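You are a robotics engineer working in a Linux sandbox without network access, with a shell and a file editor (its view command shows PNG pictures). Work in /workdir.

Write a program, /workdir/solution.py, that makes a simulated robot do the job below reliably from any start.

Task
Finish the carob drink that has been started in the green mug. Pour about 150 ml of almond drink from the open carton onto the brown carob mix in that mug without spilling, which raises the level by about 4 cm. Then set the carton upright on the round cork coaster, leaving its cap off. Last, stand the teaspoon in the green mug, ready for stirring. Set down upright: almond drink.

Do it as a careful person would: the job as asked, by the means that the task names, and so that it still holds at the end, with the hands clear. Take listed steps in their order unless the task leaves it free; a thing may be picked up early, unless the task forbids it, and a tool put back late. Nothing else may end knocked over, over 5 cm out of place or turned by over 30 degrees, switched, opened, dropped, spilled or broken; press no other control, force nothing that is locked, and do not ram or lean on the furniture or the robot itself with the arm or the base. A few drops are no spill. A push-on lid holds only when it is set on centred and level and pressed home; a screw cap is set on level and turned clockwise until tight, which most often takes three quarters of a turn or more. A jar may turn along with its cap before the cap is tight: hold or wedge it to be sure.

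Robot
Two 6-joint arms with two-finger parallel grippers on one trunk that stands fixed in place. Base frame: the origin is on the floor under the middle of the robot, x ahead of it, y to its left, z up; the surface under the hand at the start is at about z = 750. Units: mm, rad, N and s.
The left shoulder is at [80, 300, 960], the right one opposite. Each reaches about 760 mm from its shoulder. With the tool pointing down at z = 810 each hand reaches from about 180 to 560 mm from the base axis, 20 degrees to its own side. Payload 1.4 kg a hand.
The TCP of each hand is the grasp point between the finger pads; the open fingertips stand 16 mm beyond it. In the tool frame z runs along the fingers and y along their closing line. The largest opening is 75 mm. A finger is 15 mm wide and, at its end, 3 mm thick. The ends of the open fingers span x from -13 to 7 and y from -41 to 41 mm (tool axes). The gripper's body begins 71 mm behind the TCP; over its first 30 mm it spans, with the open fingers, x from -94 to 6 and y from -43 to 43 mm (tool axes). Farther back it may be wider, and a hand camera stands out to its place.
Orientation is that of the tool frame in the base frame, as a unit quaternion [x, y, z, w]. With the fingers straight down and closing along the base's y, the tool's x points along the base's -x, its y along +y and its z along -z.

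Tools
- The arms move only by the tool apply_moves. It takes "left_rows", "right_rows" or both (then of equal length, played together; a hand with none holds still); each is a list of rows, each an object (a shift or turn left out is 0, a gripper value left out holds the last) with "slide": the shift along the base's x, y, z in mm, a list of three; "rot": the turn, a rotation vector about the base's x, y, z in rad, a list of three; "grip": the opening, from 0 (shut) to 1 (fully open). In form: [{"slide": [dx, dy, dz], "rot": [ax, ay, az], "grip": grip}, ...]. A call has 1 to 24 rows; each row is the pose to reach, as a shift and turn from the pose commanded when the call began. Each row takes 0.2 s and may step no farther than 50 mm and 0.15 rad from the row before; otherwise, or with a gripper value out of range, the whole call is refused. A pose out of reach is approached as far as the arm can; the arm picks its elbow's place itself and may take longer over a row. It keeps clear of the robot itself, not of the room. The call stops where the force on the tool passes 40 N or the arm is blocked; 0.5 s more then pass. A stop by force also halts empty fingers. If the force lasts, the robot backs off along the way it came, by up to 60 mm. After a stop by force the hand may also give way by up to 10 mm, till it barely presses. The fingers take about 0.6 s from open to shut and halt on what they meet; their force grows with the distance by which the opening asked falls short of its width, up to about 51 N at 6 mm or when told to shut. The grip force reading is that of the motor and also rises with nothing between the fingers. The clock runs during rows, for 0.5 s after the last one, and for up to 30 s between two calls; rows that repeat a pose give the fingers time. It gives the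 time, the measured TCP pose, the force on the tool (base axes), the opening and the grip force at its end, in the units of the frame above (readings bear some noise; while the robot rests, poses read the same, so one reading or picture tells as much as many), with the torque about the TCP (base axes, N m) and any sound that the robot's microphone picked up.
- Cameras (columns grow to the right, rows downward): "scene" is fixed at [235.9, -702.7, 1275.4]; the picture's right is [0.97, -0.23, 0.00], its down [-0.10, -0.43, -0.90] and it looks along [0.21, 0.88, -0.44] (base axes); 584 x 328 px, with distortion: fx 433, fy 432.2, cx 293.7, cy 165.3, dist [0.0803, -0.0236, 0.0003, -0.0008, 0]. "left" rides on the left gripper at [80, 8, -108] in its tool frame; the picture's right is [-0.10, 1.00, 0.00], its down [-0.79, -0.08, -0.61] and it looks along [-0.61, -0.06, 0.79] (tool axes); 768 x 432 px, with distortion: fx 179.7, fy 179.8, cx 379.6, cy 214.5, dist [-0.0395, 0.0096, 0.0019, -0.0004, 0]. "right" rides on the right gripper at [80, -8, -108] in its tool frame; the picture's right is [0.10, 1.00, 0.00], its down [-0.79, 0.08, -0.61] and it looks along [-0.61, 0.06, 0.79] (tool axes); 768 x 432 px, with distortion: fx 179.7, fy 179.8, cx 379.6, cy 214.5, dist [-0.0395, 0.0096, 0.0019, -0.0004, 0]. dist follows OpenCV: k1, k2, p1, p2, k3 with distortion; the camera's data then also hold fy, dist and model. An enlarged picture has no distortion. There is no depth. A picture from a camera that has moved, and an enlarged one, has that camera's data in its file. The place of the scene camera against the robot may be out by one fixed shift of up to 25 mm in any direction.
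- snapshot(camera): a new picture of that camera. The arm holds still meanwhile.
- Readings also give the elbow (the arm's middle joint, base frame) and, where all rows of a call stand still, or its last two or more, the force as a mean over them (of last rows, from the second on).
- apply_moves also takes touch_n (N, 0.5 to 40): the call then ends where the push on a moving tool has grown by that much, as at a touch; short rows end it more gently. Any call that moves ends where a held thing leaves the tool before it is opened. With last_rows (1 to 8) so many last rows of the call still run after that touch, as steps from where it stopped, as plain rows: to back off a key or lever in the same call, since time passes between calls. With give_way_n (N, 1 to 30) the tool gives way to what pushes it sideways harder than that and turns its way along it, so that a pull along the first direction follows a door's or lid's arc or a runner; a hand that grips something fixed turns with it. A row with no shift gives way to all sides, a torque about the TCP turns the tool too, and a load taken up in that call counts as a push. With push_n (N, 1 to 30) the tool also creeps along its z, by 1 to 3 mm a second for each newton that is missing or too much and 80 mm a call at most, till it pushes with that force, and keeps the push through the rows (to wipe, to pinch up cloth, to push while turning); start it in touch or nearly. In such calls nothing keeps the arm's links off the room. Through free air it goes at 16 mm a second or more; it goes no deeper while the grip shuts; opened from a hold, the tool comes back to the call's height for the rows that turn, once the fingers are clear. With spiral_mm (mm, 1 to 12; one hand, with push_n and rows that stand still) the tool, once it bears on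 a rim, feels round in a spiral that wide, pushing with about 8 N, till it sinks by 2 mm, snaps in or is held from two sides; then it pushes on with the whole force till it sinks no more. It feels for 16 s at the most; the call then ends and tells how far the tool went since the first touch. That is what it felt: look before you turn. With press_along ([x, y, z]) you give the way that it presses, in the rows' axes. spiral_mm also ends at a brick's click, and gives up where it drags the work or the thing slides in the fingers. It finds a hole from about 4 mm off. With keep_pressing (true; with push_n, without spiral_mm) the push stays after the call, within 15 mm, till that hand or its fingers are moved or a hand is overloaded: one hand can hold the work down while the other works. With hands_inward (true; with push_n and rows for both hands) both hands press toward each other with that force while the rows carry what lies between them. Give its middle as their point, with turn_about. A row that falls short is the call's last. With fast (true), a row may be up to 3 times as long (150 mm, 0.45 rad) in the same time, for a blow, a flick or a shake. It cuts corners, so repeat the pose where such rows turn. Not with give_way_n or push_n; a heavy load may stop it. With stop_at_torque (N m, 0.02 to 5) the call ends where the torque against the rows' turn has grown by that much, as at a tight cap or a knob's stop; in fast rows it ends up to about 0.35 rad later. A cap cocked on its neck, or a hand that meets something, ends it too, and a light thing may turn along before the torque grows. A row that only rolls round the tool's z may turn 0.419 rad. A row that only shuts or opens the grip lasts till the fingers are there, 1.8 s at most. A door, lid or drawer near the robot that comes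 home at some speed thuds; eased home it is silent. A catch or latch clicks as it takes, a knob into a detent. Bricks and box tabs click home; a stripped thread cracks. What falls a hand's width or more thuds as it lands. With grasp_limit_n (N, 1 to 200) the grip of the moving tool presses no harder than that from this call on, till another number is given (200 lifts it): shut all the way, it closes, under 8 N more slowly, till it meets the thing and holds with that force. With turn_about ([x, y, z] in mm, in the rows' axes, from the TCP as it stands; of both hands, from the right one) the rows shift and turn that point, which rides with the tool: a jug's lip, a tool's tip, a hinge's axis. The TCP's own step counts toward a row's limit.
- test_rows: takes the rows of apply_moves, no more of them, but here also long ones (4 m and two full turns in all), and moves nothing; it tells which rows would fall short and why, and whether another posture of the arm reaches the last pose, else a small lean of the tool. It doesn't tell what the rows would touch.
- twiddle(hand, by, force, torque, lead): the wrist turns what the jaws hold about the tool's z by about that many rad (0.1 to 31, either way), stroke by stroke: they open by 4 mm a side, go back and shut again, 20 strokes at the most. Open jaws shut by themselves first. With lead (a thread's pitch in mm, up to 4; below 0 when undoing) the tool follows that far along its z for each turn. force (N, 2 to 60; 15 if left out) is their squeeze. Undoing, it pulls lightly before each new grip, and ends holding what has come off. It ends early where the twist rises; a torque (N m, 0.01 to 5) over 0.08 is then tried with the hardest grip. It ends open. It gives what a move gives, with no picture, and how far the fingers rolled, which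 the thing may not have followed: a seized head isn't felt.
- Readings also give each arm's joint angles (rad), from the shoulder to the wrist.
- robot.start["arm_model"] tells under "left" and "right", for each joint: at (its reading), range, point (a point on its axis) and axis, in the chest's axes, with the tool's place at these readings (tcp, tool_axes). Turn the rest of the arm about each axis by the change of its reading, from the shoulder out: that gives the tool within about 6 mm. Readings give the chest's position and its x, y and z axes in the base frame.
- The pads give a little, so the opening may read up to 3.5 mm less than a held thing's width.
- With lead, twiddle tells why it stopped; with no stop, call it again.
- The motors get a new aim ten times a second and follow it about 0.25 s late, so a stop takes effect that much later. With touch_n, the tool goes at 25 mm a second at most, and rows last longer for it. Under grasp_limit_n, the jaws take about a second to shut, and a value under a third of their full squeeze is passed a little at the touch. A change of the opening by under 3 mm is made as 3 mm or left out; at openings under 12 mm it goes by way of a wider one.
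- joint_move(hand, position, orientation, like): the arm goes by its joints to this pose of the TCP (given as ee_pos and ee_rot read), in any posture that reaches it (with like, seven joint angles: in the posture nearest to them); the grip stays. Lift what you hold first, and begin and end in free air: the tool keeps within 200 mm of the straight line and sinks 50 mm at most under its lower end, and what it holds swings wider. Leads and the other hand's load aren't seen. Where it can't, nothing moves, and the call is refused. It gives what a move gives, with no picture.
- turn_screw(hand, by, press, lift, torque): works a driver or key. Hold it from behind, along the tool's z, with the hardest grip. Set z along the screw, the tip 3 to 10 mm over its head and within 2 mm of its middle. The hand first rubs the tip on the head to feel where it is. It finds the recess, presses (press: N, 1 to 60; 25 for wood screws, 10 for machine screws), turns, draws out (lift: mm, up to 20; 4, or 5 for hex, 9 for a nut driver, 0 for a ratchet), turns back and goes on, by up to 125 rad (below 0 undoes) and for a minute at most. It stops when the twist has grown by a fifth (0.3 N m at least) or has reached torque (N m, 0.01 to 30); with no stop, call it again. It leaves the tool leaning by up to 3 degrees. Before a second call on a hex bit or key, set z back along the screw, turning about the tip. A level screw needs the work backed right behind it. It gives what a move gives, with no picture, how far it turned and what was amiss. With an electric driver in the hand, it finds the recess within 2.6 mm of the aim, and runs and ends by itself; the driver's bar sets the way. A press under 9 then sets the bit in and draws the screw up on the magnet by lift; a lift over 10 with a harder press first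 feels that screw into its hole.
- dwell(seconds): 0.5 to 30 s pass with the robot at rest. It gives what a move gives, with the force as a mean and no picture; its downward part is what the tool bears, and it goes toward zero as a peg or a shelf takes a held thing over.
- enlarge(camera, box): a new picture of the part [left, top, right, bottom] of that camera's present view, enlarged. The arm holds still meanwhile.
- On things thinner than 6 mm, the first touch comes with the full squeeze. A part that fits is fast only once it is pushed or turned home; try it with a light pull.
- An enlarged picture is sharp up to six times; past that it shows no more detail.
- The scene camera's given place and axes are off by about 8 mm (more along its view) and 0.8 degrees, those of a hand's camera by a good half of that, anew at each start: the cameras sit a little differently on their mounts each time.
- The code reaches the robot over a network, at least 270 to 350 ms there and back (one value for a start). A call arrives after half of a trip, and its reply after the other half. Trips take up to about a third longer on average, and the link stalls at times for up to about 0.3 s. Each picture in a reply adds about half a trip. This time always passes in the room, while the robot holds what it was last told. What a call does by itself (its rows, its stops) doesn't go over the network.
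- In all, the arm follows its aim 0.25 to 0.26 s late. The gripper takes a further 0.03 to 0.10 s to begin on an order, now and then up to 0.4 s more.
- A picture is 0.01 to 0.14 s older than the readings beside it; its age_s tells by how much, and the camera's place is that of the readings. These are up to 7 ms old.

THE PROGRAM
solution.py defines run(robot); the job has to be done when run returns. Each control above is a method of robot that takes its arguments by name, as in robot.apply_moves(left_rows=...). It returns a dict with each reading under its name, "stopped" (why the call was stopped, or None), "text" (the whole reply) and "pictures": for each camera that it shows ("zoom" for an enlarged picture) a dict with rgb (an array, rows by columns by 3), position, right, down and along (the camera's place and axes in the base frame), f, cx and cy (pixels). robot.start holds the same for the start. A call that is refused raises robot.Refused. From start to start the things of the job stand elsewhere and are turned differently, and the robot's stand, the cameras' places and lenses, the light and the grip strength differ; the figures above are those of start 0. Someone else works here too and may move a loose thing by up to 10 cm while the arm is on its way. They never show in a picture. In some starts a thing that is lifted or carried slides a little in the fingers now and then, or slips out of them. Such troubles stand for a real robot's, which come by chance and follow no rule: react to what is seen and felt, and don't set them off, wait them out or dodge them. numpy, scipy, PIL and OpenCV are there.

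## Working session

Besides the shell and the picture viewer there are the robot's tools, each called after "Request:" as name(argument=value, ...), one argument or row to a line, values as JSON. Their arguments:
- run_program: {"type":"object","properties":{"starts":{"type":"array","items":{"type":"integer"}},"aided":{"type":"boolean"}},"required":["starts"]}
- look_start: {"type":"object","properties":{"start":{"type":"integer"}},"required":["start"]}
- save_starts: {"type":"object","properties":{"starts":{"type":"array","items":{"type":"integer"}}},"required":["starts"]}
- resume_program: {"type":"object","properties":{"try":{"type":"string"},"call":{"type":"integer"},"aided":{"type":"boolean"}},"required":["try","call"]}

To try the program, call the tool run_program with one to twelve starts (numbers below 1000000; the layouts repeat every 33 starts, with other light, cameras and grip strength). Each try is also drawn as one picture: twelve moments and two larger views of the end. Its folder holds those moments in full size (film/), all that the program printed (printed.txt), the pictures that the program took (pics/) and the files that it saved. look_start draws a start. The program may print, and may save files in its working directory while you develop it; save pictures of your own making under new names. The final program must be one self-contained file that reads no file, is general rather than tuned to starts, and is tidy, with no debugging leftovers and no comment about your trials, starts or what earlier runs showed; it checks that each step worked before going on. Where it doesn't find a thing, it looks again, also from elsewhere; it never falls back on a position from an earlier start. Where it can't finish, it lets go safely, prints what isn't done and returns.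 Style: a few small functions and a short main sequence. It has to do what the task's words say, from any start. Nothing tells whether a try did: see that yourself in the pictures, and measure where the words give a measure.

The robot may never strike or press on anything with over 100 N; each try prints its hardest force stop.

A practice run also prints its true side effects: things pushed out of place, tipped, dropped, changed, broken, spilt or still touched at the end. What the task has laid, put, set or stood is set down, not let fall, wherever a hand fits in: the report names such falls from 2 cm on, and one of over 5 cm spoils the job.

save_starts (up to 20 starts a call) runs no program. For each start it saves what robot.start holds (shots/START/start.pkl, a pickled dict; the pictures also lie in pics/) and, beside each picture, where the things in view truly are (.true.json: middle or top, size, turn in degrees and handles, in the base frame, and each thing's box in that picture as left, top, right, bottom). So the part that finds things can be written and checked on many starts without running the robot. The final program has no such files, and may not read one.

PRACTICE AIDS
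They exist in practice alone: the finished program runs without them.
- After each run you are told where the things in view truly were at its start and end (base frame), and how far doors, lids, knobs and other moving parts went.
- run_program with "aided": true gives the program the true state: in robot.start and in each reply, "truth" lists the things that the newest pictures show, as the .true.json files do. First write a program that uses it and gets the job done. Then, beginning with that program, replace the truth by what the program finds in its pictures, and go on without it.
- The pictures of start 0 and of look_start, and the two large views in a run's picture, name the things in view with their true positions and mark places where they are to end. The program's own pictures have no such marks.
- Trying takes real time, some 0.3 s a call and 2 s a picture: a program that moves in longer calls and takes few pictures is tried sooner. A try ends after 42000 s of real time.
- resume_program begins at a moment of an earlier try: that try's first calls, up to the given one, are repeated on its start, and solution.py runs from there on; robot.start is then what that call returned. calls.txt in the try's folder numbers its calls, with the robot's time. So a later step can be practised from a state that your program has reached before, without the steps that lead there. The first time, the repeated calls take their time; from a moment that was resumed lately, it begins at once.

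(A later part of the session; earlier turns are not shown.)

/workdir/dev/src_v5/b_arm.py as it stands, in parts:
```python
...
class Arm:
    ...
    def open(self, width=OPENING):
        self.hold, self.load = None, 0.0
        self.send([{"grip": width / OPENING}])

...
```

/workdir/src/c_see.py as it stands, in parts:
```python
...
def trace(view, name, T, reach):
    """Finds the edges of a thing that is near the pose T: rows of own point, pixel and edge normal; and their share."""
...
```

Request:
run_program(
  starts=[231,232,233,234,235,236,237,238,240,242,243,244],
  aided=false,
)

```text
start 231: the program ran to its end; ended at 254 s after 153 calls; force stops 0; side effects: none; picture: runs/045_start231/film.png
truly, at the start (base frame, mm): almond drink carton middle [355.0, 241.0, 851.0], turned -67.0 degrees; mug middle [391.0, 78.0, 797.0], turned 162.0 degrees; coaster middle [590.0, 176.0, 753.0], turned 122.0 degrees; teaspoon middle [382.0, -81.0, 757.0], turned -23.0 degrees; lid middle [400.0, 420.0, 755.0], turned -90.0 degrees; lid middle [685.0, 322.0, 849.0], turned -75.0 degrees; kitchen scale tare button middle [522.0, 541.0, 769.0], slid to -0.0 (shut 0.0, open 2.0); carob jar middle [685.0, 322.0, 801.0], turned -75.0 degrees; napkin middle [611.0, -476.0, 752.0], its own corners [[539.0, -391.0, 751.0], [536.0, -403.0, 752.0], [544.0, -400.0, 753.0], [546.0, -399.0, 755.0]], 27% lying open; small dish middle [685.0, -298.0, 763.0], turned -90.0 degrees; kitchen scale middle [605.0, 600.0, 759.0], turned -87.0 degrees; small dish middle [725.0, 87.0, 763.0], turned -90.0 degrees
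truly, at the end (base frame, mm): almond drink carton middle [592.0, 180.0, 857.0], turned -12.0 degrees; mug middle [391.0, 78.0, 797.0], turned 162.0 degrees; coaster middle [590.0, 176.0, 753.0], turned 121.0 degrees; teaspoon middle [419.0, 91.0, 820.0], turned -133.0 degrees; lid middle [400.0, 420.0, 755.0], turned -90.0 degrees
truly, parts that move: kitchen scale tare button slides from 0 (shut) to 2 (open) mm: -0 at the start, -0 to -0 on the way, -0 at the end; syrup bottle flip lid turns from 0 (shut) to 150 (open) degrees: -0 at the start, -0 to -0 on the way, -0 at the end
[43] read_level True 23.3 goal 63.3
[74] read_level True 48.5 goal 63.3
[77] read_level True 50.0 goal 63.3
[107] read_level True 60.7 goal 63.3
Done: the level has risen by 37 mm, the carton is on the coaster and the spoon stands in the mug.

start 232: the program ran to its end; ended at 582 s after 320 calls; force stops 0; side effects: none; picture: runs/045_start232/film.png
truly, at the start (base frame, mm): almond drink carton middle [458.0, 281.0, 851.0], turned 74.0 degrees; mug middle [454.0, -22.0, 797.0], turned -81.0 degrees; coaster middle [587.0, 56.0, 753.0], turned 23.0 degrees; teaspoon middle [406.0, -255.0, 757.0], turned -28.0 degrees; lid middle [450.0, 370.0, 755.0], turned -90.0 degrees; kitchen scale tare button middle [572.0, 491.0, 769.0], slid to -0.0 (shut 0.0, open 2.0); small dish middle [735.0, -341.0, 763.0], turned -90.0 degrees; napkin middle [661.0, -526.0, 752.0], its own corners [[589.0, -441.0, 751.0], [586.0, -453.0, 752.0], [594.0, -450.0, 753.0], [596.0, -449.0, 755.0]], 27% lying open; lid middle [735.0, 279.0, 849.0], turned -75.0 degrees; carob jar middle [735.0, 279.0, 801.0], turned -75.0 degrees; kitchen scale middle [655.0, 550.0, 759.0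], turned -87.0 degrees
truly, at the end (base frame, mm): almond drink carton middle [589.0, 53.0, 857.0], turned -24.0 degrees; mug middle [454.0, -22.0, 797.0], turned -81.0 degrees; coaster middle [587.0, 56.0, 753.0], turned 23.0 degrees; teaspoon middle [463.0, -4.0, 813.0], turned -162.0 degrees; lid middle [450.0, 370.0, 755.0], turned -90.0 degrees
truly, parts that move: kitchen scale tare button slides from 0 (shut) to 2 (open) mm: -0 at the start, -0 to -0 on the way, -0 at the end; syrup bottle flip lid turns from 0 (shut) to 150 (open) degrees: -0 at the start, -0 to -0 on the way, -0 at the end
pour_drink: the carton has slid in the fingers
[66] read_level True 22.6 goal 62.6
[99] read_level True 54.8 goal 62.6
[102] read_level True 54.5 goal 62.6
[133] read_level True 60.6 goal 62.6
[192] !! stopped stopped in row 4 (right hand): the held thing left the tool; the commanded 
stand_spoon: the right hand lost what it held
[220] !! stopped stopped in row 22 (right hand): the held thing left the tool; the commanded
[220] !! heard thud
stand_spoon: the right hand lost what it held
[272] !! stopped stopped in row 5 (right hand): the held thing left the tool; the commanded 
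stand_spoon: the right hand lost what it held
Done: the level has risen by 38 mm, the carton is on the coaster and the spoon stands in the mug.

start 233: the program ran to its end; ended at 302 s after 168 calls; force stops 0; side effects: none; picture: runs/045_start233/film.png
truly, at the start (base frame, mm): almond drink carton middle [446.0, 139.0, 851.0], turned 154.0 degrees; mug middle [581.0, 20.0, 797.0], turned 152.0 degrees; coaster middle [605.0, 177.0, 753.0], turned 8.0 degrees; teaspoon middle [327.0, -186.0, 757.0], turned 31.0 degrees; lid middle [400.0, 320.0, 755.0], turned -90.0 degrees; kitchen scale tare button middle [522.0, 441.0, 769.0], slid to -0.0 (shut 0.0, open 2.0); lid middle [685.0, 309.0, 849.0], turned -75.0 degrees; carob jar middle [685.0, 309.0, 801.0], turned -75.0 degrees; kitchen scale middle [605.0, 500.0, 759.0], turned -87.0 degrees; small dish middle [685.0, -311.0, 763.0], turned -90.0 degrees; napkin middle [611.0, -576.0, 752.0], its own corners [[539.0, -491.0, 751.0], [536.0, -503.0, 752.0], [544.0, -500.0, 753.0], [546.0, -499.0, 755.0]], 27% lying open; small dish middle [725.0, 73.0, 763.0], turned -90.0 degrees
truly, at the end (base frame, mm): almond drink carton middle [606.0, 176.0, 857.0], turned 168.0 degrees; mug middle [581.0, 20.0, 797.0], turned 152.0 degrees; coaster middle [605.0, 177.0, 753.0], turned 8.0 degrees; teaspoon middle [614.0, 24.0, 821.0], turned -139.0 degrees; lid middle [400.0, 320.0, 755.0], turned -90.0 degrees; kitchen scale tare button middle [522.0, 441.0, 769.0], slid to -0.0 (shut 0.0, open 2.0)
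truly, parts that move: kitchen scale tare button slides from 0 (shut) to 2 (open) mm: -0 at the start, -0 to -0 on the way, -0 at the end; syrup bottle flip lid turns from 0 (shut) to 150 (open) degrees: -0 at the start, -0 to -0 on the way, -0 at the end
[43] read_level True 23.3 goal 63.3
[77] read_level True 63.7 goal 63.3
Done: the level has risen by 40 mm, the carton is on the coaster and the spoon stands in the mug.

start 234: the program ran to its end; ended at 286 s after 167 calls; force stops 0; side effects: none; picture: runs/045_start234/film.png
truly, at the start (base frame, mm): almond drink carton middle [396.0, 209.0, 851.0], turned -100.0 degrees; mug middle [448.0, -50.0, 797.0], turned -113.0 degrees; coaster middle [660.0, 38.0, 753.0], turned -78.0 degrees; teaspoon middle [601.0, -215.0, 757.0], turned 77.0 degrees; lid middle [450.0, 370.0, 755.0], turned -90.0 degrees; kitchen scale tare button middle [572.0, 491.0, 769.0], slid to -0.0 (shut 0.0, open 2.0); lid middle [735.0, 300.0, 849.0], turned -75.0 degrees; carob jar middle [735.0, 300.0, 801.0], turned -75.0 degrees; kitchen scale middle [655.0, 550.0, 759.0], turned -87.0 degrees; small dish middle [735.0, -320.0, 763.0], turned -90.0 degrees; napkin middle [661.0, -526.0, 752.0], its own corners [[589.0, -441.0, 751.0], [586.0, -453.0, 752.0], [594.0, -450.0, 753.0], [596.0, -449.0, 755.0]], 27% lying open; small dish middle [775.0, 65.0, 763.0], turned -90.0 degrees
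truly, at the end (base frame, mm): almond drink carton middle [661.0, 37.0, 857.0], turned -23.0 degrees; mug middle [448.0, -50.0, 797.0], turned -113.0 degrees; coaster middle [660.0, 38.0, 753.0], turned -78.0 degrees; teaspoon middle [470.0, -21.0, 820.0], turned -152.0 degrees; lid middle [450.0, 370.0, 755.0], turned -90.0 degrees
truly, parts that move: kitchen scale tare button slides from 0 (shut) to 2 (open) mm: -0 at the start, -0 to -0 on the way, -0 at the end; syrup bottle flip lid turns from 0 (shut) to 150 (open) degrees: -0 at the start, -0 to -0 on the way, -0 at the end
[1] !! left hand out of reach, approached as far as the arm can row 2 (row 2: joint 4 at its end (1 is at the shoulder); short by 11.0 mm and 0.0 rad)
[56] read_level True 23.6 goal 63.6
[88] read_level True 58.1 goal 63.6
[91] read_level True 58.3 goal 63.6
[120] read_level True 61.2 goal 63.6
Done: the level has risen by 38 mm, the carton is on the coaster and the spoon stands in the mug.

start 235: the program ran to its end; ended at 257 s after 152 calls; force stops 0; side effects: none; picture: runs/045_start235/film.png
truly, at the start (base frame, mm): almond drink carton middle [483.0, 290.0, 851.0], turned 126.0 degrees; mug middle [407.0, -12.0, 797.0], turned -97.0 degrees; coaster middle [450.0, 131.0, 753.0], turned 176.0 degrees; teaspoon middle [250.0, -225.0, 757.0], turned 164.0 degrees; lid middle [350.0, 370.0, 755.0], turned -90.0 degrees; small dish middle [635.0, -345.0, 763.0], turned -90.0 degrees; kitchen scale tare button middle [472.0, 491.0, 769.0], slid to -0.0 (shut 0.0, open 2.0); napkin middle [561.0, -526.0, 752.0], its own corners [[489.0, -441.0, 751.0], [486.0, -453.0, 752.0], [494.0, -450.0, 753.0], [496.0, -449.0, 755.0]], 27% lying open;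 lid middle [635.0, 275.0, 849.0], turned -75.0 degrees; carob jar middle [635.0, 275.0, 801.0], turned -75.0 degrees; kitchen scale middle [555.0, 550.0, 759.0], turned -87.0 degrees; painted mug middle [750.0, -98.0, 801.0], turned -90.0 degrees
truly, at the end (base frame, mm): almond drink carton middle [454.0, 129.0, 857.0], turned 158.0 degrees; mug middle [407.0, -12.0, 797.0], turned -97.0 degrees; coaster middle [450.0, 131.0, 753.0], turned 176.0 degrees; teaspoon middle [418.0, 25.0, 820.0], turned -128.0 degrees; lid middle [350.0, 370.0, 755.0], turned -90.0 degrees; kitchen scale tare button middle [472.0, 491.0, 769.0], slid to -0.0 (shut 0.0, open 2.0)
truly, parts that move: kitchen scale tare button slides from 0 (shut) to 2 (open) mm: -0 at the start, -0 to -0 on the way, -0 at the end; syrup bottle flip lid turns from 0 (shut) to 150 (open) degrees: -0 at the start, -0 to -0 on the way, -0 at the end
[43] read_level True 23.4 goal 63.4
[71] read_level True 44.4 goal 63.4
[74] read_level True 44.7 goal 63.4
[103] read_level True 66.1 goal 63.4
[125] !! right hand out of reach, approached as far as the arm can row 1 (row 1: the arm would meet the robot's body; short by 28.0 mm and 0.087 rad)
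Done: the level has risen by 43 mm, the carton is on the coaster and the spoon stands in the mug.

start 236: the program ran to its end; ended at 317 s after 186 calls; force stops 0; side effects: none; picture: runs/045_start236/film.png
truly, at the start (base frame, mm): almond drink carton middle [386.0, 223.0, 851.0], turned -44.0 degrees; mug middle [404.0, 10.0, 797.0], turned 71.0 degrees; coaster middle [550.0, 53.0, 753.0], turned -7.0 degrees; teaspoon middle [316.0, -190.0, 757.0], turned -131.0 degrees; lid middle [635.0, 286.0, 849.0], turned -75.0 degrees; carob jar middle [635.0, 286.0, 801.0], turned -75.0 degrees; lid middle [350.0, 370.0, 755.0], turned -90.0 degrees; kitchen scale tare button middle [472.0, 491.0, 769.0], slid to -0.0 (shut 0.0, open 2.0); small dish middle [635.0, -334.0, 763.0], turned -90.0 degrees; kitchen scale middle [555.0, 550.0, 759.0], turned -87.0 degrees; napkin middle [561.0, -526.0, 752.0], its own corners [[489.0, -441.0, 751.0], [486.0, -453.0, 752.0], [494.0, -450.0, 753.0], [496.0, -449.0, 755.0]], 27% lying open; small dish middle [675.0, 51.0, 763.0], turned -90.0 degrees; lid middle [850.0, 441.0, 859.0], turned -82.0 degrees; almonds jar middle [850.0, 441.0, 806.0], turned -82.0 degrees; syrup bottle flip lid middle [875.0, 131.0, 921.0], turned to -0.0 degrees (shut 0.0, open 150.0); syrup bottle middle [875.0, 131.0, 833.0], turned -96.0 degrees
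truly, at the end (base frame, mm): almond drink carton middle [555.0, 54.0, 857.0], turned -36.0 degrees; mug middle [404.0, 10.0, 797.0], turned 71.0 degrees; coaster middle [550.0, 53.0, 753.0], turned -7.0 degrees; teaspoon middle [410.0, 8.0, 820.0], turned -137.0 degrees; lid middle [350.0, 370.0, 755.0], turned -90.0 degrees; kitchen scale tare button middle [472.0, 491.0, 769.0], slid to -0.0 (shut 0.0, open 2.0)
truly, parts that move: kitchen scale tare button slides from 0 (shut) to 2 (open) mm: -0 at the start, -0 to -0 on the way, -0 at the end; syrup bottle flip lid turns from 0 (shut) to 150 (open) degrees: -0 at the start, -0 to -0 on the way, -0 at the end
[1] !! left hand out of reach, approached as far as the arm can row 2 (row 2: joint 4 at its end (1 is at the shoulder); short by 11.0 mm and 0.0 rad)
[43] read_level True 23.7 goal 63.7
[75] read_level True 52.0 goal 63.7
[78] read_level True 51.9 goal 63.7
[110] read_level True 66.3 goal 63.7
Done: the level has risen by 43 mm, the carton is on the coaster and the spoon stands in the mug.

start 237: the program ran to its end; ended at 262 s after 144 calls; force stops 0; side effects: none; picture: runs/045_start237/film.png
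truly, at the start (base frame, mm): almond drink carton middle [448.0, 259.0, 851.0], turned -5.0 degrees; mug middle [457.0, 94.0, 797.0], turned 93.0 degrees; coaster middle [590.0, 229.0, 753.0], turned -94.0 degrees; teaspoon middle [349.0, -109.0, 757.0], turned 53.0 degrees; lid middle [350.0, 420.0, 755.0], turned -90.0 degrees; kitchen scale tare button middle [472.0, 541.0, 769.0], slid to -0.0 (shut 0.0, open 2.0); small dish middle [635.0, -276.0, 763.0], turned -90.0 degrees; napkin middle [561.0, -476.0, 752.0], its own corners [[489.0, -391.0, 751.0], [486.0, -403.0, 752.0], [494.0, -400.0, 753.0], [496.0, -399.0, 755.0]], 27% lying open; kitchen scale middle [555.0, 600.0, 759.0], turned -87.0 degrees; lid middle [635.0, 344.0, 849.0], turned -75.0 degrees; carob jar middle [635.0, 344.0, 801.0], turned -75.0 degrees
truly, at the end (base frame, mm): almond drink carton middle [591.0, 230.0, 857.0], turned -7.0 degrees; mug middle [457.0, 94.0, 797.0], turned 93.0 degrees; coaster middle [590.0, 229.0, 753.0], turned -94.0 degrees; teaspoon middle [468.0, 93.0, 820.0], turned -134.0 degrees; lid middle [350.0, 420.0, 755.0], turned -90.0 degrees; kitchen scale tare button middle [472.0, 541.0, 769.0], slid to -0.0 (shut 0.0, open 2.0)
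truly, parts that move: kitchen scale tare button slides from 0 (shut) to 2 (open) mm: -0 at the start, -0 to -0 on the way, -0 at the end; syrup bottle flip lid turns from 0 (shut) to 150 (open) degrees: -0 at the start, -0 to -0 on the way, -0 at the end
[43] read_level True 24.6 goal 64.6
[72] read_level True 75.4 goal 64.6
Done: the level has risen by 51 mm, the carton is on the coaster and the spoon stands in the mug.

start 238: the program ran to its end; ended at 280 s after 149 calls; force stops 0; side effects: none; picture: runs/045_start238/film.png
truly, at the start (base frame, mm): almond drink carton middle [432.0, 343.0, 851.0], turned 77.0 degrees; mug middle [400.0, 94.0, 797.0], turned 78.0 degrees; coaster middle [535.0, 215.0, 753.0], turned -159.0 degrees; teaspoon middle [504.0, -77.0, 757.0], turned -123.0 degrees; small dish middle [635.0, -250.0, 763.0], turned -90.0 degrees; kitchen scale tare button middle [472.0, 491.0, 769.0], slid to -0.0 (shut 0.0, open 2.0); lid middle [350.0, 370.0, 755.0], turned -90.0 degrees; napkin middle [561.0, -526.0, 752.0], its own corners [[489.0, -441.0, 751.0], [486.0, -453.0, 752.0], [494.0, -450.0, 753.0], [496.0, -449.0, 755.0]], 27% lying open; kitchen scale middle [555.0, 550.0, 759.0], turned -87.0 degrees; lid middle [635.0, 370.0, 849.0], turned -75.0 degrees
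truly, at the end (base frame, mm): almond drink carton middle [539.0, 222.0, 857.0], turned -10.0 degrees; mug middle [400.0, 94.0, 797.0], turned 78.0 degrees; coaster middle [535.0, 215.0, 753.0], turned -159.0 degrees; teaspoon middle [409.0, 91.0, 820.0], turned -126.0 degrees; lid middle [350.0, 370.0, 755.0], turned -90.0 degrees; kitchen scale tare button middle [472.0, 491.0, 769.0], slid to -0.0 (shut 0.0, open 2.0)
truly, parts that move: kitchen scale tare button slides from 0 (shut) to 2 (open) mm: -0 at the start, -0 to -0 on the way, -0 at the end; syrup bottle flip lid turns from 0 (shut) to 150 (open) degrees: -0 at the start, -0 to -0 on the way, -0 at the end
[43] read_level True 22.8 goal 62.8
[79] read_level True 61.0 goal 62.8
Done: the level has risen by 38 mm, the carton is on the coaster and the spoon stands in the mug.

start 240: the program ran to its end; ended at 226 s after 131 calls; force stops 0; side effects: none; picture: runs/045_start240/film.png
truly, at the start (base frame, mm): almond drink carton middle [357.0, 206.0, 851.0], turned -50.0 degrees; mug middle [563.0, -22.0, 797.0], turned -88.0 degrees; coaster middle [595.0, 118.0, 753.0], turned 152.0 degrees; teaspoon middle [347.0, -174.0, 757.0], turned -138.0 degrees; lid middle [400.0, 370.0, 755.0], turned -90.0 degrees; kitchen scale tare button middle [522.0, 491.0, 769.0], slid to -0.0 (shut 0.0, open 2.0); lid middle [726.0, 325.0, 849.0], turned -75.0 degrees; napkin middle [611.0, -526.0, 752.0], its own corners [[539.0, -441.0, 751.0], [536.0, -453.0, 752.0], [544.0, -450.0, 753.0], [546.0, -449.0, 755.0]], 27% lying open; carob jar middle [726.0, 325.0, 801.0], turned -75.0 degrees; kitchen scale middle [605.0, 550.0, 759.0], turned -87.0 degrees; small dish middle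 [726.0, -295.0, 763.0], turned -90.0 degrees; small dish middle [766.0, 90.0, 763.0], turned -90.0 degrees
truly, at the end (base frame, mm): almond drink carton middle [593.0, 118.0, 857.0], turned -17.0 degrees; mug middle [563.0, -22.0, 797.0], turned -88.0 degrees; coaster middle [595.0, 118.0, 753.0], turned 152.0 degrees; teaspoon middle [575.0, 9.0, 819.0], turned -148.0 degrees; lid middle [400.0, 370.0, 755.0], turned -90.0 degrees
truly, parts that move: kitchen scale tare button slides from 0 (shut) to 2 (open) mm: -0 at the start, -0 to -0 on the way, -0 at the end; syrup bottle flip lid turns from 0 (shut) to 150 (open) degrees: -0 at the start, -0 to -0 on the way, -0 at the end
[43] read_level True 22.6 goal 62.6
[81] read_level True 59.8 goal 62.6
Done: the level has risen by 37 mm, the carton is on the coaster and the spoon stands in the mug.

start 242: the program ran to its end; ended at 336 s after 199 calls; force stops 0; side effects: none; picture: runs/045_start242/film.png
truly, at the start (base frame, mm): almond drink carton middle [558.0, 241.0, 851.0], turned -98.0 degrees; mug middle [491.0, 73.0, 797.0], turned 74.0 degrees; coaster middle [623.0, 84.0, 753.0], turned 1.0 degrees; teaspoon middle [332.0, -94.0, 757.0], turned -164.0 degrees; lid middle [400.0, 370.0, 755.0], turned -90.0 degrees; kitchen scale tare button middle [522.0, 491.0, 769.0], slid to -0.0 (shut 0.0, open 2.0); lid middle [719.0, 325.0, 849.0], turned -75.0 degrees; napkin middle [611.0, -526.0, 752.0], its own corners [[539.0, -441.0, 751.0], [536.0, -453.0, 752.0], [544.0, -450.0, 753.0], [546.0, -449.0, 755.0]], 27% lying open; carob jar middle [719.0, 325.0, 801.0], turned -75.0 degrees; small dish middle [719.0, -295.0, 763.0], turned -90.0 degrees; kitchen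 scale middle [605.0, 550.0, 759.0], turned -87.0 degrees; small dish middle [759.0, 90.0, 763.0], turned -90.0 degrees
truly, at the end (base frame, mm): almond drink carton middle [623.0, 86.0, 857.0], turned 140.0 degrees; mug middle [491.0, 73.0, 797.0], turned 74.0 degrees; coaster middle [623.0, 84.0, 753.0], turned 1.0 degrees; teaspoon middle [499.0, 71.0, 820.0], turned -134.0 degrees; lid middle [400.0, 370.0, 755.0], turned -90.0 degrees
truly, parts that move: kitchen scale tare button slides from 0 (shut) to 2 (open) mm: -0 at the start, -0 to -0 on the way, -0 at the end; syrup bottle flip lid turns from 0 (shut) to 150 (open) degrees: -0 at the start, -0 to -0 on the way, -0 at the end
[56] read_level True 22.7 goal 62.7
[88] read_level True 44.0 goal 62.7
[91] read_level True 43.4 goal 62.7
[126] read_level True 65.7 goal 62.7
set_carton_on_coaster: the carton has slid in the fingers
Done: the level has risen by 43 mm, the carton is on the coaster and the spoon stands in the mug.

start 243: the program ran to its end; ended at 496 s after 262 calls; force stops 0; side effects: none; picture: runs/045_start243/film.png
truly, at the start (base frame, mm): almond drink carton middle [581.0, 238.0, 851.0], turned -152.0 degrees; mug middle [490.0, 58.0, 797.0], turned 53.0 degrees; coaster middle [700.0, 221.0, 753.0], turned -90.0 degrees; teaspoon middle [538.0, -241.0, 757.0], turned -20.0 degrees; lid middle [500.0, 420.0, 755.0], turned -90.0 degrees; kitchen scale tare button middle [622.0, 541.0, 769.0], slid to -0.0 (shut 0.0, open 2.0); napkin middle [711.0, -476.0, 752.0], its own corners [[639.0, -391.0, 751.0], [636.0, -403.0, 752.0], [644.0, -400.0, 753.0], [646.0, -399.0, 755.0]], 27% lying open; lid middle [785.0, 336.0, 849.0], turned -75.0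 degrees; carob jar middle [785.0, 336.0, 801.0], turned -75.0 degrees; small dish middle [785.0, -284.0, 763.0], turned -90.0 degrees; kitchen scale middle [705.0, 600.0, 759.0], turned -87.0 degrees
truly, at the end (base frame, mm): almond drink carton middle [700.0, 223.0, 857.0], turned 173.0 degrees; mug middle [490.0, 58.0, 797.0], turned 54.0 degrees; coaster middle [700.0, 221.0, 753.0], turned -90.0 degrees; teaspoon middle [490.0, 62.0, 820.0], turned -141.0 degrees; lid middle [500.0, 420.0, 755.0], turned -90.0 degrees
truly, parts that move: kitchen scale tare button slides from 0 (shut) to 2 (open) mm: -0 at the start, -0 to -0 on the way, -0 at the end; syrup bottle flip lid turns from 0 (shut) to 150 (open) degrees: -0 at the start, -0 to -0 on the way, -0 at the end
[43] read_level True 23.9 goal 63.9
[79] read_level True 68.8 goal 63.9
set_carton_on_coaster: the carton has slid in the fingers
[87] !! left hand out of reach, approached as far as the arm can row 8 (row 8: the arm would meet the other arm; short by 4.0 mm and 0.017 rad)
[90] !! left hand out of reach, approached as far as the arm can row 3 (row 3: the arm would meet the other arm; short by 11.0 mm and 0.0 rad)
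[92] !! left hand out of reach, approached as far as the arm can row 1 (row 1: the arm would meet the other arm; short by 23.0 mm and 0.0 rad)
set_carton_on_coaster: the carton has slid in the fingers
set_carton_on_coaster: the carton has slid in the fingers
set_carton_on_coaster: the carton has slid in the fingers
Done: the level has risen by 45 mm, the carton is on the coaster and the spoon stands in the mug.

start 244: the program ran to its end; ended at 264 s after 150 calls; force stops 0; side effects: none; picture: runs/045_start244/film.png
truly, at the start (base frame, mm): almond drink carton middle [474.0, 227.0, 851.0], turned -115.0 degrees; mug middle [445.0, -58.0, 797.0], turned 71.0 degrees; coaster middle [539.0, 85.0, 753.0], turned 163.0 degrees; teaspoon middle [524.0, -231.0, 757.0], turned -137.0 degrees; lid middle [400.0, 320.0, 755.0], turned -90.0 degrees; small dish middle [685.0, -387.0, 763.0], turned -90.0 degrees; napkin middle [611.0, -576.0, 752.0], its own corners [[539.0, -491.0, 751.0], [536.0, -503.0, 752.0], [544.0, -500.0, 753.0], [546.0, -499.0, 755.0]], 27% lying open; kitchen scale middle [605.0, 500.0, 759.0], turned -87.0 degrees; lid middle [685.0, 233.0, 849.0], turned -75.0 degrees; carob jar middle [685.0, 233.0, 801.0], turned -75.0 degrees; painted mug middle [800.0, -140.0, 801.0], turned -90.0 degrees
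truly, at the end (base frame, mm): almond drink carton middle [540.0, 83.0, 857.0], turned 156.0 degrees; mug middle [445.0, -58.0, 797.0], turned 71.0 degrees; coaster middle [539.0, 85.0, 753.0], turned 163.0 degrees; teaspoon middle [453.0, -61.0, 820.0], turned -144.0 degrees; lid middle [400.0, 320.0, 755.0], turned -90.0 degrees
truly, parts that move: kitchen scale tare button slides from 0 (shut) to 2 (open) mm: -0 at the start, -0 to -0 on the way, -0 at the end; syrup bottle flip lid turns from 0 (shut) to 150 (open) degrees: -0 at the start, -0 to -0 on the way, -0 at the end
[43] read_level True 22.1 goal 62.1
[81] read_level True 68.0 goal 62.1
Done: the level has risen by 46 mm, the carton is on the coaster and the spoon stands in the mug.
```

```bash
cd /workdir/dev; cat > pours.py <<'E'
import glob,sys
for f in sorted(glob.glob(f'../runs/{sys.argv[1]}*/trace.txt')):
    w=None; o=[]; wet=False; prev=''
    for l in open(f):
        p=l.split()+['']*3
        if p[1]=='stream_width': w=float(p[2])
        elif p[1]=='drink_level':
            tilt=p[p.index('tilt')+1] if 'tilt' in p else ''; s=f'{p[0][1:-1]}:{tilt}° w{w} L{p[2]}'
            if w is None:
                if wet: o.append(f'=> {p[2]} ||')
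                wet=False
            elif w>0 or wet or p[2]=='None':
                if not wet: o.append(prev)
                wet=True; o.append(s)
            prev=s; w=None
    print(f.split('/')[2][-3:],' '.join(o))
E
python3 pours.py 045
```

```text
231 62:77.4° w0.0 L24.9 64:82.3° w2.5 L28.3 66:84.7° w3.5 LNone 67:84.7° w3.0 L36.0 69:86.2° w3.75 LNone 70:86.2° w3.0 LNone 71:86.2° w3.0 LNone 72:86.2° w3.5 LNone => 48.5 || 100:83.5° w0.0 L50.6 102:86.6° w3.0 L53.9 103:86.6° w2.25 L54.3 105:87.4° w3.25 L59.8 => 60.7 ||
232 88:82.1° w0.0 L24.8 90:86.8° w3.0 L33.4 92:88.1° w3.75 LNone 93:88.1° w3.5 LNone 94:88.1° w3.0 LNone 95:88.1° w0.0 LNone 97:90.1° w3.75 LNone => 54.8 || 129:88.9° w0.0 L56.1 131:91.0° w3.25 L59.5 => 60.6 ||
233 62:77.5° w0.0 L24.0 64:82.0° w3.75 L27.5 65:82.0° w2.625 L30.3 67:84.7° w3.0 L40.8 69:85.6° w3.75 L50.7 70:85.6° w3.75 L53.9 71:85.6° w3.5 L57.2 72:85.6° w3.25 L57.2 75:85.6° w2.25 L63.0 => 63.7 ||
234 75:77.4° w0.0 L24.8 77:82.6° w3.25 L33.3 79:82.8° w3.0 L40.0 83:84.6° w3.25 LNone 84:84.6° w0.0 LNone 86:86.7° w4.0 LNone => 58.1 ||
235 62:77.5° w0.0 L27.8 64:82.5° w4.25 LNone 65:82.5° w4.25 LNone 66:82.5° w3.75 LNone 67:82.5° w3.5 LNone 68:82.5° w3.75 LNone 69:82.5° w3.5 LNone => 44.4 || 95:81.1° w0.0 L46.3 97:83.4° w3.5 L49.9 98:83.4° w4.125 L51.2 99:83.4° w0.0 L52.6 101:86.5° w4.25 L63.0 => 66.1 ||
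236 64:81.9° w0.0 L25.9 66:87.0° w2.0 L30.2 68:90.1° w4.25 LNone 69:90.1° w4.25 LNone 70:90.1° w3.75 LNone 71:90.1° w3.25 LNone 72:90.1° w3.125 LNone 73:90.1° w3.0 LNone => 52.0 || 103:87.8° w0.0 L54.0 105:89.8° w2.625 L55.6 106:89.8° w0.0 L57.0 108:92.4° w3.0 L63.7 => 66.3 ||
237 64:82.4° w0.0 L27.3 66:86.5° w0.0 LNone 68:91.5° w0.0 LNone 70:93.3° w0.0 LNone => 75.4 ||
238 63:77.7° w0.0 L25.5 65:82.0° w3.5 L27.5 66:82.0° w3.0 L30.5 68:83.9° w4.0 L39.9 69:83.9° w2.75 L41.5 71:85.5° w3.75 L50.3 72:85.5° w3.5 L53.9 73:85.5° w3.5 L55.9 74:85.5° w3.0 L57.4 75:85.5° w3.125 L59.6 => 61.0 ||
240 64:82.0° w0.0 L24.5 66:86.7° w4.5 L29.5 67:86.7° w4.75 L32.0 68:86.7° w3.75 L32.5 69:86.7° w3.0 L36.2 71:88.1° w4.0 L43.6 72:88.1° w4.125 L45.9 73:88.1° w4.25 L47.9 74:88.1° w3.75 L48.8 75:88.1° w3.25 L49.7 77:88.9° w3.25 L56.1 78:88.9° w3.0 L56.8 79:88.9° w3.0 L59.2 => 59.8 ||
242 77:77.8° w0.0 L23.9 79:82.2° w2.5 L29.3 81:84.6° w4.0 LNone 82:84.6° w3.75 LNone 83:84.6° w3.5 LNone 84:84.6° w3.25 LNone 85:84.6° w3.0 LNone 86:84.6° w3.0 LNone => 44.0 || 116:85.4° w0.0 L44.9 118:88.7° w3.0 L47.9 120:89.6° w3.75 L54.6 121:89.6° w3.25 L56.3 122:89.6° w1.75 L57.6 124:91.0° w3.0 L63.4 => 65.7 ||
243 62:77.4° w0.0 L25.2 64:82.4° w3.75 L28.8 65:82.4° w4.0 L32.8 66:82.4° w3.75 L35.5 67:82.4° w3.5 L38.5 68:82.4° w3.5 L41.1 69:82.4° w3.0 L40.8 71:83.3° w3.25 L46.9 73:85.0° w3.25 L55.2 74:85.0° w3.25 L57.5 75:85.0° w0.0 L60.4 77:86.3° w3.75 L66.3 => 68.8 ||
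244 65:82.3° w0.0 L24.5 67:87.1° w4.375 L33.7 68:87.1° w4.5 L39.2 69:87.1° w4.0 L39.6 70:87.1° w3.75 L43.3 71:87.1° w3.75 L44.0 72:87.1° w3.5 L48.1 73:87.1° w3.5 L48.7 74:87.1° w3.25 L51.1 75:87.1° w2.5 L52.5 77:86.9° w0.0 L57.3 79:89.6° w3.75 L64.3 => 68.0 ||
```

```bash
cd /workdir; wc -l src/*.py; cat src/a_base.py
```

```text
  200 src/a_base.py
  186 src/b_arm.py
  379 src/c_see.py
  269 src/d_plan.py
  470 src/e_steps.py
   63 src/f_main.py
 1567 total
"""Pours almond drink into the green mug, sets the carton on the coaster and stands the teaspoon in the mug.

Poses are 4x4 matrices in the base frame, lengths are in mm and angles in rad.
"""
import itertools
import time

import cv2
import numpy as np
from scipy.ndimage import map_coordinates
from scipy.optimize import least_squares
from scipy.spatial.transform import Rotation

DEG = np.pi / 180
UP = np.array([0.0, 0.0, 1.0])

# Sizes of the things
TABLE = 750.0
MUG_TOP, MUG_OUTER, MUG_INNER = TABLE + 95, 39.0, 34.5
MUG_REACH = 79.0  # of the handle from the mug's axis
MUG_HANDLE = np.array([[58, 86], [66, 80], [72, 70], [74, 59], [71, 46], [63, 35]], float)  # radius and height along it
COASTER_TOP, COASTER_RADIUS = TABLE + 6, 50.0
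CARTON = np.array([90.0, 61.0, 191.0])
SPOUT_TOP, SPOUT_RADIUS = 203.0, 11.0
CARTON_MIDDLE = np.array([0.0, 0.0, 80.0])
CARTON_BALLS = np.array([[x, 0, z, 42.0] for x in (-18, 18) for z in (25, 72, 120, 168)])
USUAL_WEIGHT, HEAVIEST = 8.7, 10.5  # N of the carton
SPOON_TIP = np.array([70.0, 0.0, 12.0])

# The job
RISE = 40.0  # of the level in the mug
SHORTFALL = 4.0  # of the level that is not worth topping up
FLOW = 0.42  # mm/s that the level rises under a stream 1 mm wide; it goes with the square of the width
FULL_FLOW = 6.5  # mm/s under a full stream
LOOK_TIME, STEP_TIME, AFTERFLOW = 0.6, 1.4, 1.0  # s for a picture, for a change of tilt and until a stream has stopped
YIELD = 7.5 / DEG  # how far the level rises for a further tilt of the carton
CARTON_SQUEEZE = 24  # N
CARRY_HEIGHT = 35.0
POUR_PITCHES = np.array([18, 22, 26, 30]) * DEG
POUR_SIDE = 72 * DEG  # the carton tips this far to the right of where the fingers point
DRY_TILT, LAST_TILT = 46 * DEG, 97 * DEG

# The arms
SIDE = {"left": 1, "right": -1}
UPPER_ARM, FOREARM, ELBOW_OFFSET, WRIST_LINK = 264.0, 252.2, 0.2402, 74.0
WRIST_TO_TCP = np.array([44.0, 0.0, 166.3])
JOINT_MIN = np.array([-2.5, -1.536, 0.035, -1.536, -1.536, -2.059])
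JOINT_MAX = np.array([2.5, 2.059, 3.054, 1.536, 1.536, 2.059])
STRAIGHTEST = 0.56  # elbow angle; with a straighter arm the readings cannot be trusted
SOFTNESS = 1e-3 / np.array([80, 90, 65, 11, 10, 10])  # rad for each N mm
FRICTION = np.array([0, 0.36, 0.36, 0.16, 0.16, 0.16])  # share of a load that a joint's friction bears or adds
MOST_DROOP = 0.23  # rad that the tool may hang below its command; half as much again counts as a blocked arm
FINGERTIPS = np.array([[7.0, -39.5, 16.0], [7.0, 39.5, 16.0]])
OPENING, SPOON_OPENING = 75.0, 46.0
# Balls (x, y, z, radius) in the tool frame that cover wrist, camera and gripper; the last four are the fingers
HAND_BALLS = np.array([[-44, 0, -135, 35], [-44, 0, -100, 38], [30, 0, -108, 15], [55, 4, -108, 12], [80, 8, -108, 20]]
                      + [[x, y, z, r] for x, z, r in ((-72, -68, 28), (-44, -62, 28), (-14, -62, 28), (-20, -25, 20),
                                                      (-3, 5, 12)) for y in (-36, 36)], float)
# Spread of what the readings leave out: joint offsets, shift of the arm, shift and turn of the camera on its mount
ERROR_SPREAD = np.r_[np.array([0.9, 0.9, 0.9, 3, 3, 3]) * DEG, [2.5] * 3, [3.0, 3.0, 5.0], [0.35 * DEG] * 3]
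# Postures high above the table: out of the way, and looking at the work area with the wrist turned various ways
PARKED = {"left": [0.4, -0.08, 1.18, 1.4, 0, 0], "right": [-0.2, -0.08, 1.18, 1.4, 0, 0]}
LOOKOUTS = {"left": [[-0.15, -0.08, 1.18, 1.4, -0.2, 0.3], [0.7, -0.1, 0.95, 1.4, 1.1, -1.4],
                     [-0.28, -0.3, 1.3, 1.1, 0.24, -1.5], [-0.6, -0.19, 1.15, 1.3, -0.82, 0.96]],
            "right": [[0.41, 0.06, 1.07, 1.4, -0.2, 0.3], [0.93, -0.08, 0.95, 1.35, 0.76, -0.83],
                      [0.47, -0.15, 1.0, 1.3, -0.27, 1.6], [0.0, 0.1, 0.95, 1.2, -0.85, 1.5]]}


class Trouble(Exception):
    """A step cannot be finished."""


# ---------------------------------------------------------------- geometry

def turn(axis, angle):
    """Rotation matrix about x, y or z."""
    i = "xyz".index(axis)
    j, k = (i + 1) % 3, (i + 2) % 3
    R = np.eye(3)
    R[j, j] = R[k, k] = np.cos(angle)
    R[k, j] = np.sin(angle)
    R[j, k] = -R[k, j]
    return R


def pose(position=(0, 0, 0), rotation=np.eye(3)):
    T = np.eye(4)
    T[:3, :3], T[:3, 3] = rotation, position
    return T


def place(T, points):
    """Points given in the frame T, in the frame that T is given in."""
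    return np.asarray(points, float) @ T[:3, :3].T + T[:3, 3]


def standing(x, y, yaw=0.0, z=TABLE):
    return pose([x, y, z], turn("z", yaw))


def spot_of(T):
    return np.r_[T[:2, 3], np.arctan2(T[1, 0], T[0, 0])]


def above(T, height):
    return pose(height * UP) @ T


def pointing(heading, pitch, roll=0.0):
    """Tool orientation with the fingers along a heading and pitched down; at roll 0 the camera is underneath."""
    return turn("z", heading) @ turn("y", np.pi / 2 + pitch) @ turn("z", roll)


def rotvec(R):
    return Rotation.from_matrix(R).as_rotvec()


def matrix(vector):
    return Rotation.from_rotvec(vector).as_matrix()


def unit(vectors):
    return vectors / np.linalg.norm(vectors, axis=-1, keepdims=True)


def ring(angles):
    return np.stack([np.cos(angles), np.sin(angles), np.zeros_like(angles)], axis=-1)


def lattice(*axes):
    return np.array(list(itertools.product(*axes)), float)


def around(spot, reach, top=TABLE):
    """The corners of a box on the table round a spot."""
    return lattice(spot[0] + np.array([-reach, reach]), spot[1] + np.array([-reach, reach]), [TABLE, top])


def bearing(start, end):
    return np.arctan2(end[1] - start[1], end[0] - start[0])


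def apart(a, b):
    return np.hypot(a[0] - b[0], a[1] - b[1])


def wrap(angle, period=2 * np.pi):
    return (angle + period / 2) % period - period / 2


def between(A, B, step=40.0, angle=0.12):
    """Poses on the straight way from A to B, without A."""
    shift, spin = B[:3, 3] - A[:3, 3], rotvec(B[:3, :3] @ A[:3, :3].T)
    n = int(max(np.linalg.norm(shift) / step, np.linalg.norm(spin) / angle)) + 1
    return [pose(A[:3, 3] + shift * i / n, matrix(spin * i / n) @ A[:3, :3]) for i in range(1, n + 1)]


def chain(side, q):
    """Shoulder, elbow and the two wrist points at the joint angles q, and the TCP's pose."""
    yaw = turn("z", q[0])
    wrist = yaw @ turn("y", q[1] + q[2] + q[3])
    links = [[60, 300 * side, 960] + 20 * yaw[:, 0], UPPER_ARM * yaw @ turn("y", q[1])[:, 2],
             FOREARM * yaw @ turn("y", q[1] + q[2] - ELBOW_OFFSET)[:, 2], WRIST_LINK * wrist[:, 2]]
    points, R = np.cumsum(links, axis=0), wrist @ turn("x", q[4]) @ turn("z", q[5])
    return points, pose(points[3] + R @ WRIST_TO_TCP, R)


def forward(side, q):
    return chain(side, q)[1]


def body(side, q):
    """Balls (x, y, z, radius) that cover the arm and its hand."""
    points, T = chain(side, q)
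    links = np.vstack([np.linspace(A, B, 6) for A, B in zip(points, points[1:])])
    return np.vstack([np.c_[links, np.full(len(links), 45.0)], np.c_[place(T, HAND_BALLS[:, :3]), HAND_BALLS[:, 3]]])


def gap(balls, others):
    """The least distance between two sets of balls."""
    return (np.linalg.norm(balls[:, None, :3] - others[:, :3], axis=2) - balls[:, 3:] - others[:, 3]).min()


def inverse(side, T):
    """Joint angles for a TCP pose, or None if it is too far away."""
    x, y, z = T[:3, 3] - T[:3, :3] @ WRIST_TO_TCP - [60, 300 * side, 960]
    yaw = np.arctan2(y, x)
    M = turn("z", -yaw) @ T[:3, :3]
    pitch = np.arctan2(M[0, 2], M[2, 2]) % (2 * np.pi)
    out, up = np.hypot(x, y) - 20 - WRIST_LINK * np.sin(pitch), z - WRIST_LINK * np.cos(pitch)
    cosine = (out ** 2 + up ** 2 - UPPER_ARM ** 2 - FOREARM ** 2) / (2 * UPPER_ARM * FOREARM)
    if abs(cosine) > 1:
        return None
    bend = np.arccos(cosine)
    shoulder = np.arctan2(out, up) - np.arctan2(FOREARM * np.sin(bend), UPPER_ARM + FOREARM * cosine)
    elbow = bend + ELBOW_OFFSET
    swing, roll = -np.arcsin(np.clip(M[1, 2], -1, 1)), np.arctan2(M[1, 0], M[1, 1])
    return np.array([yaw, shoulder, elbow, pitch - shoulder - elbow, swing, roll])
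```

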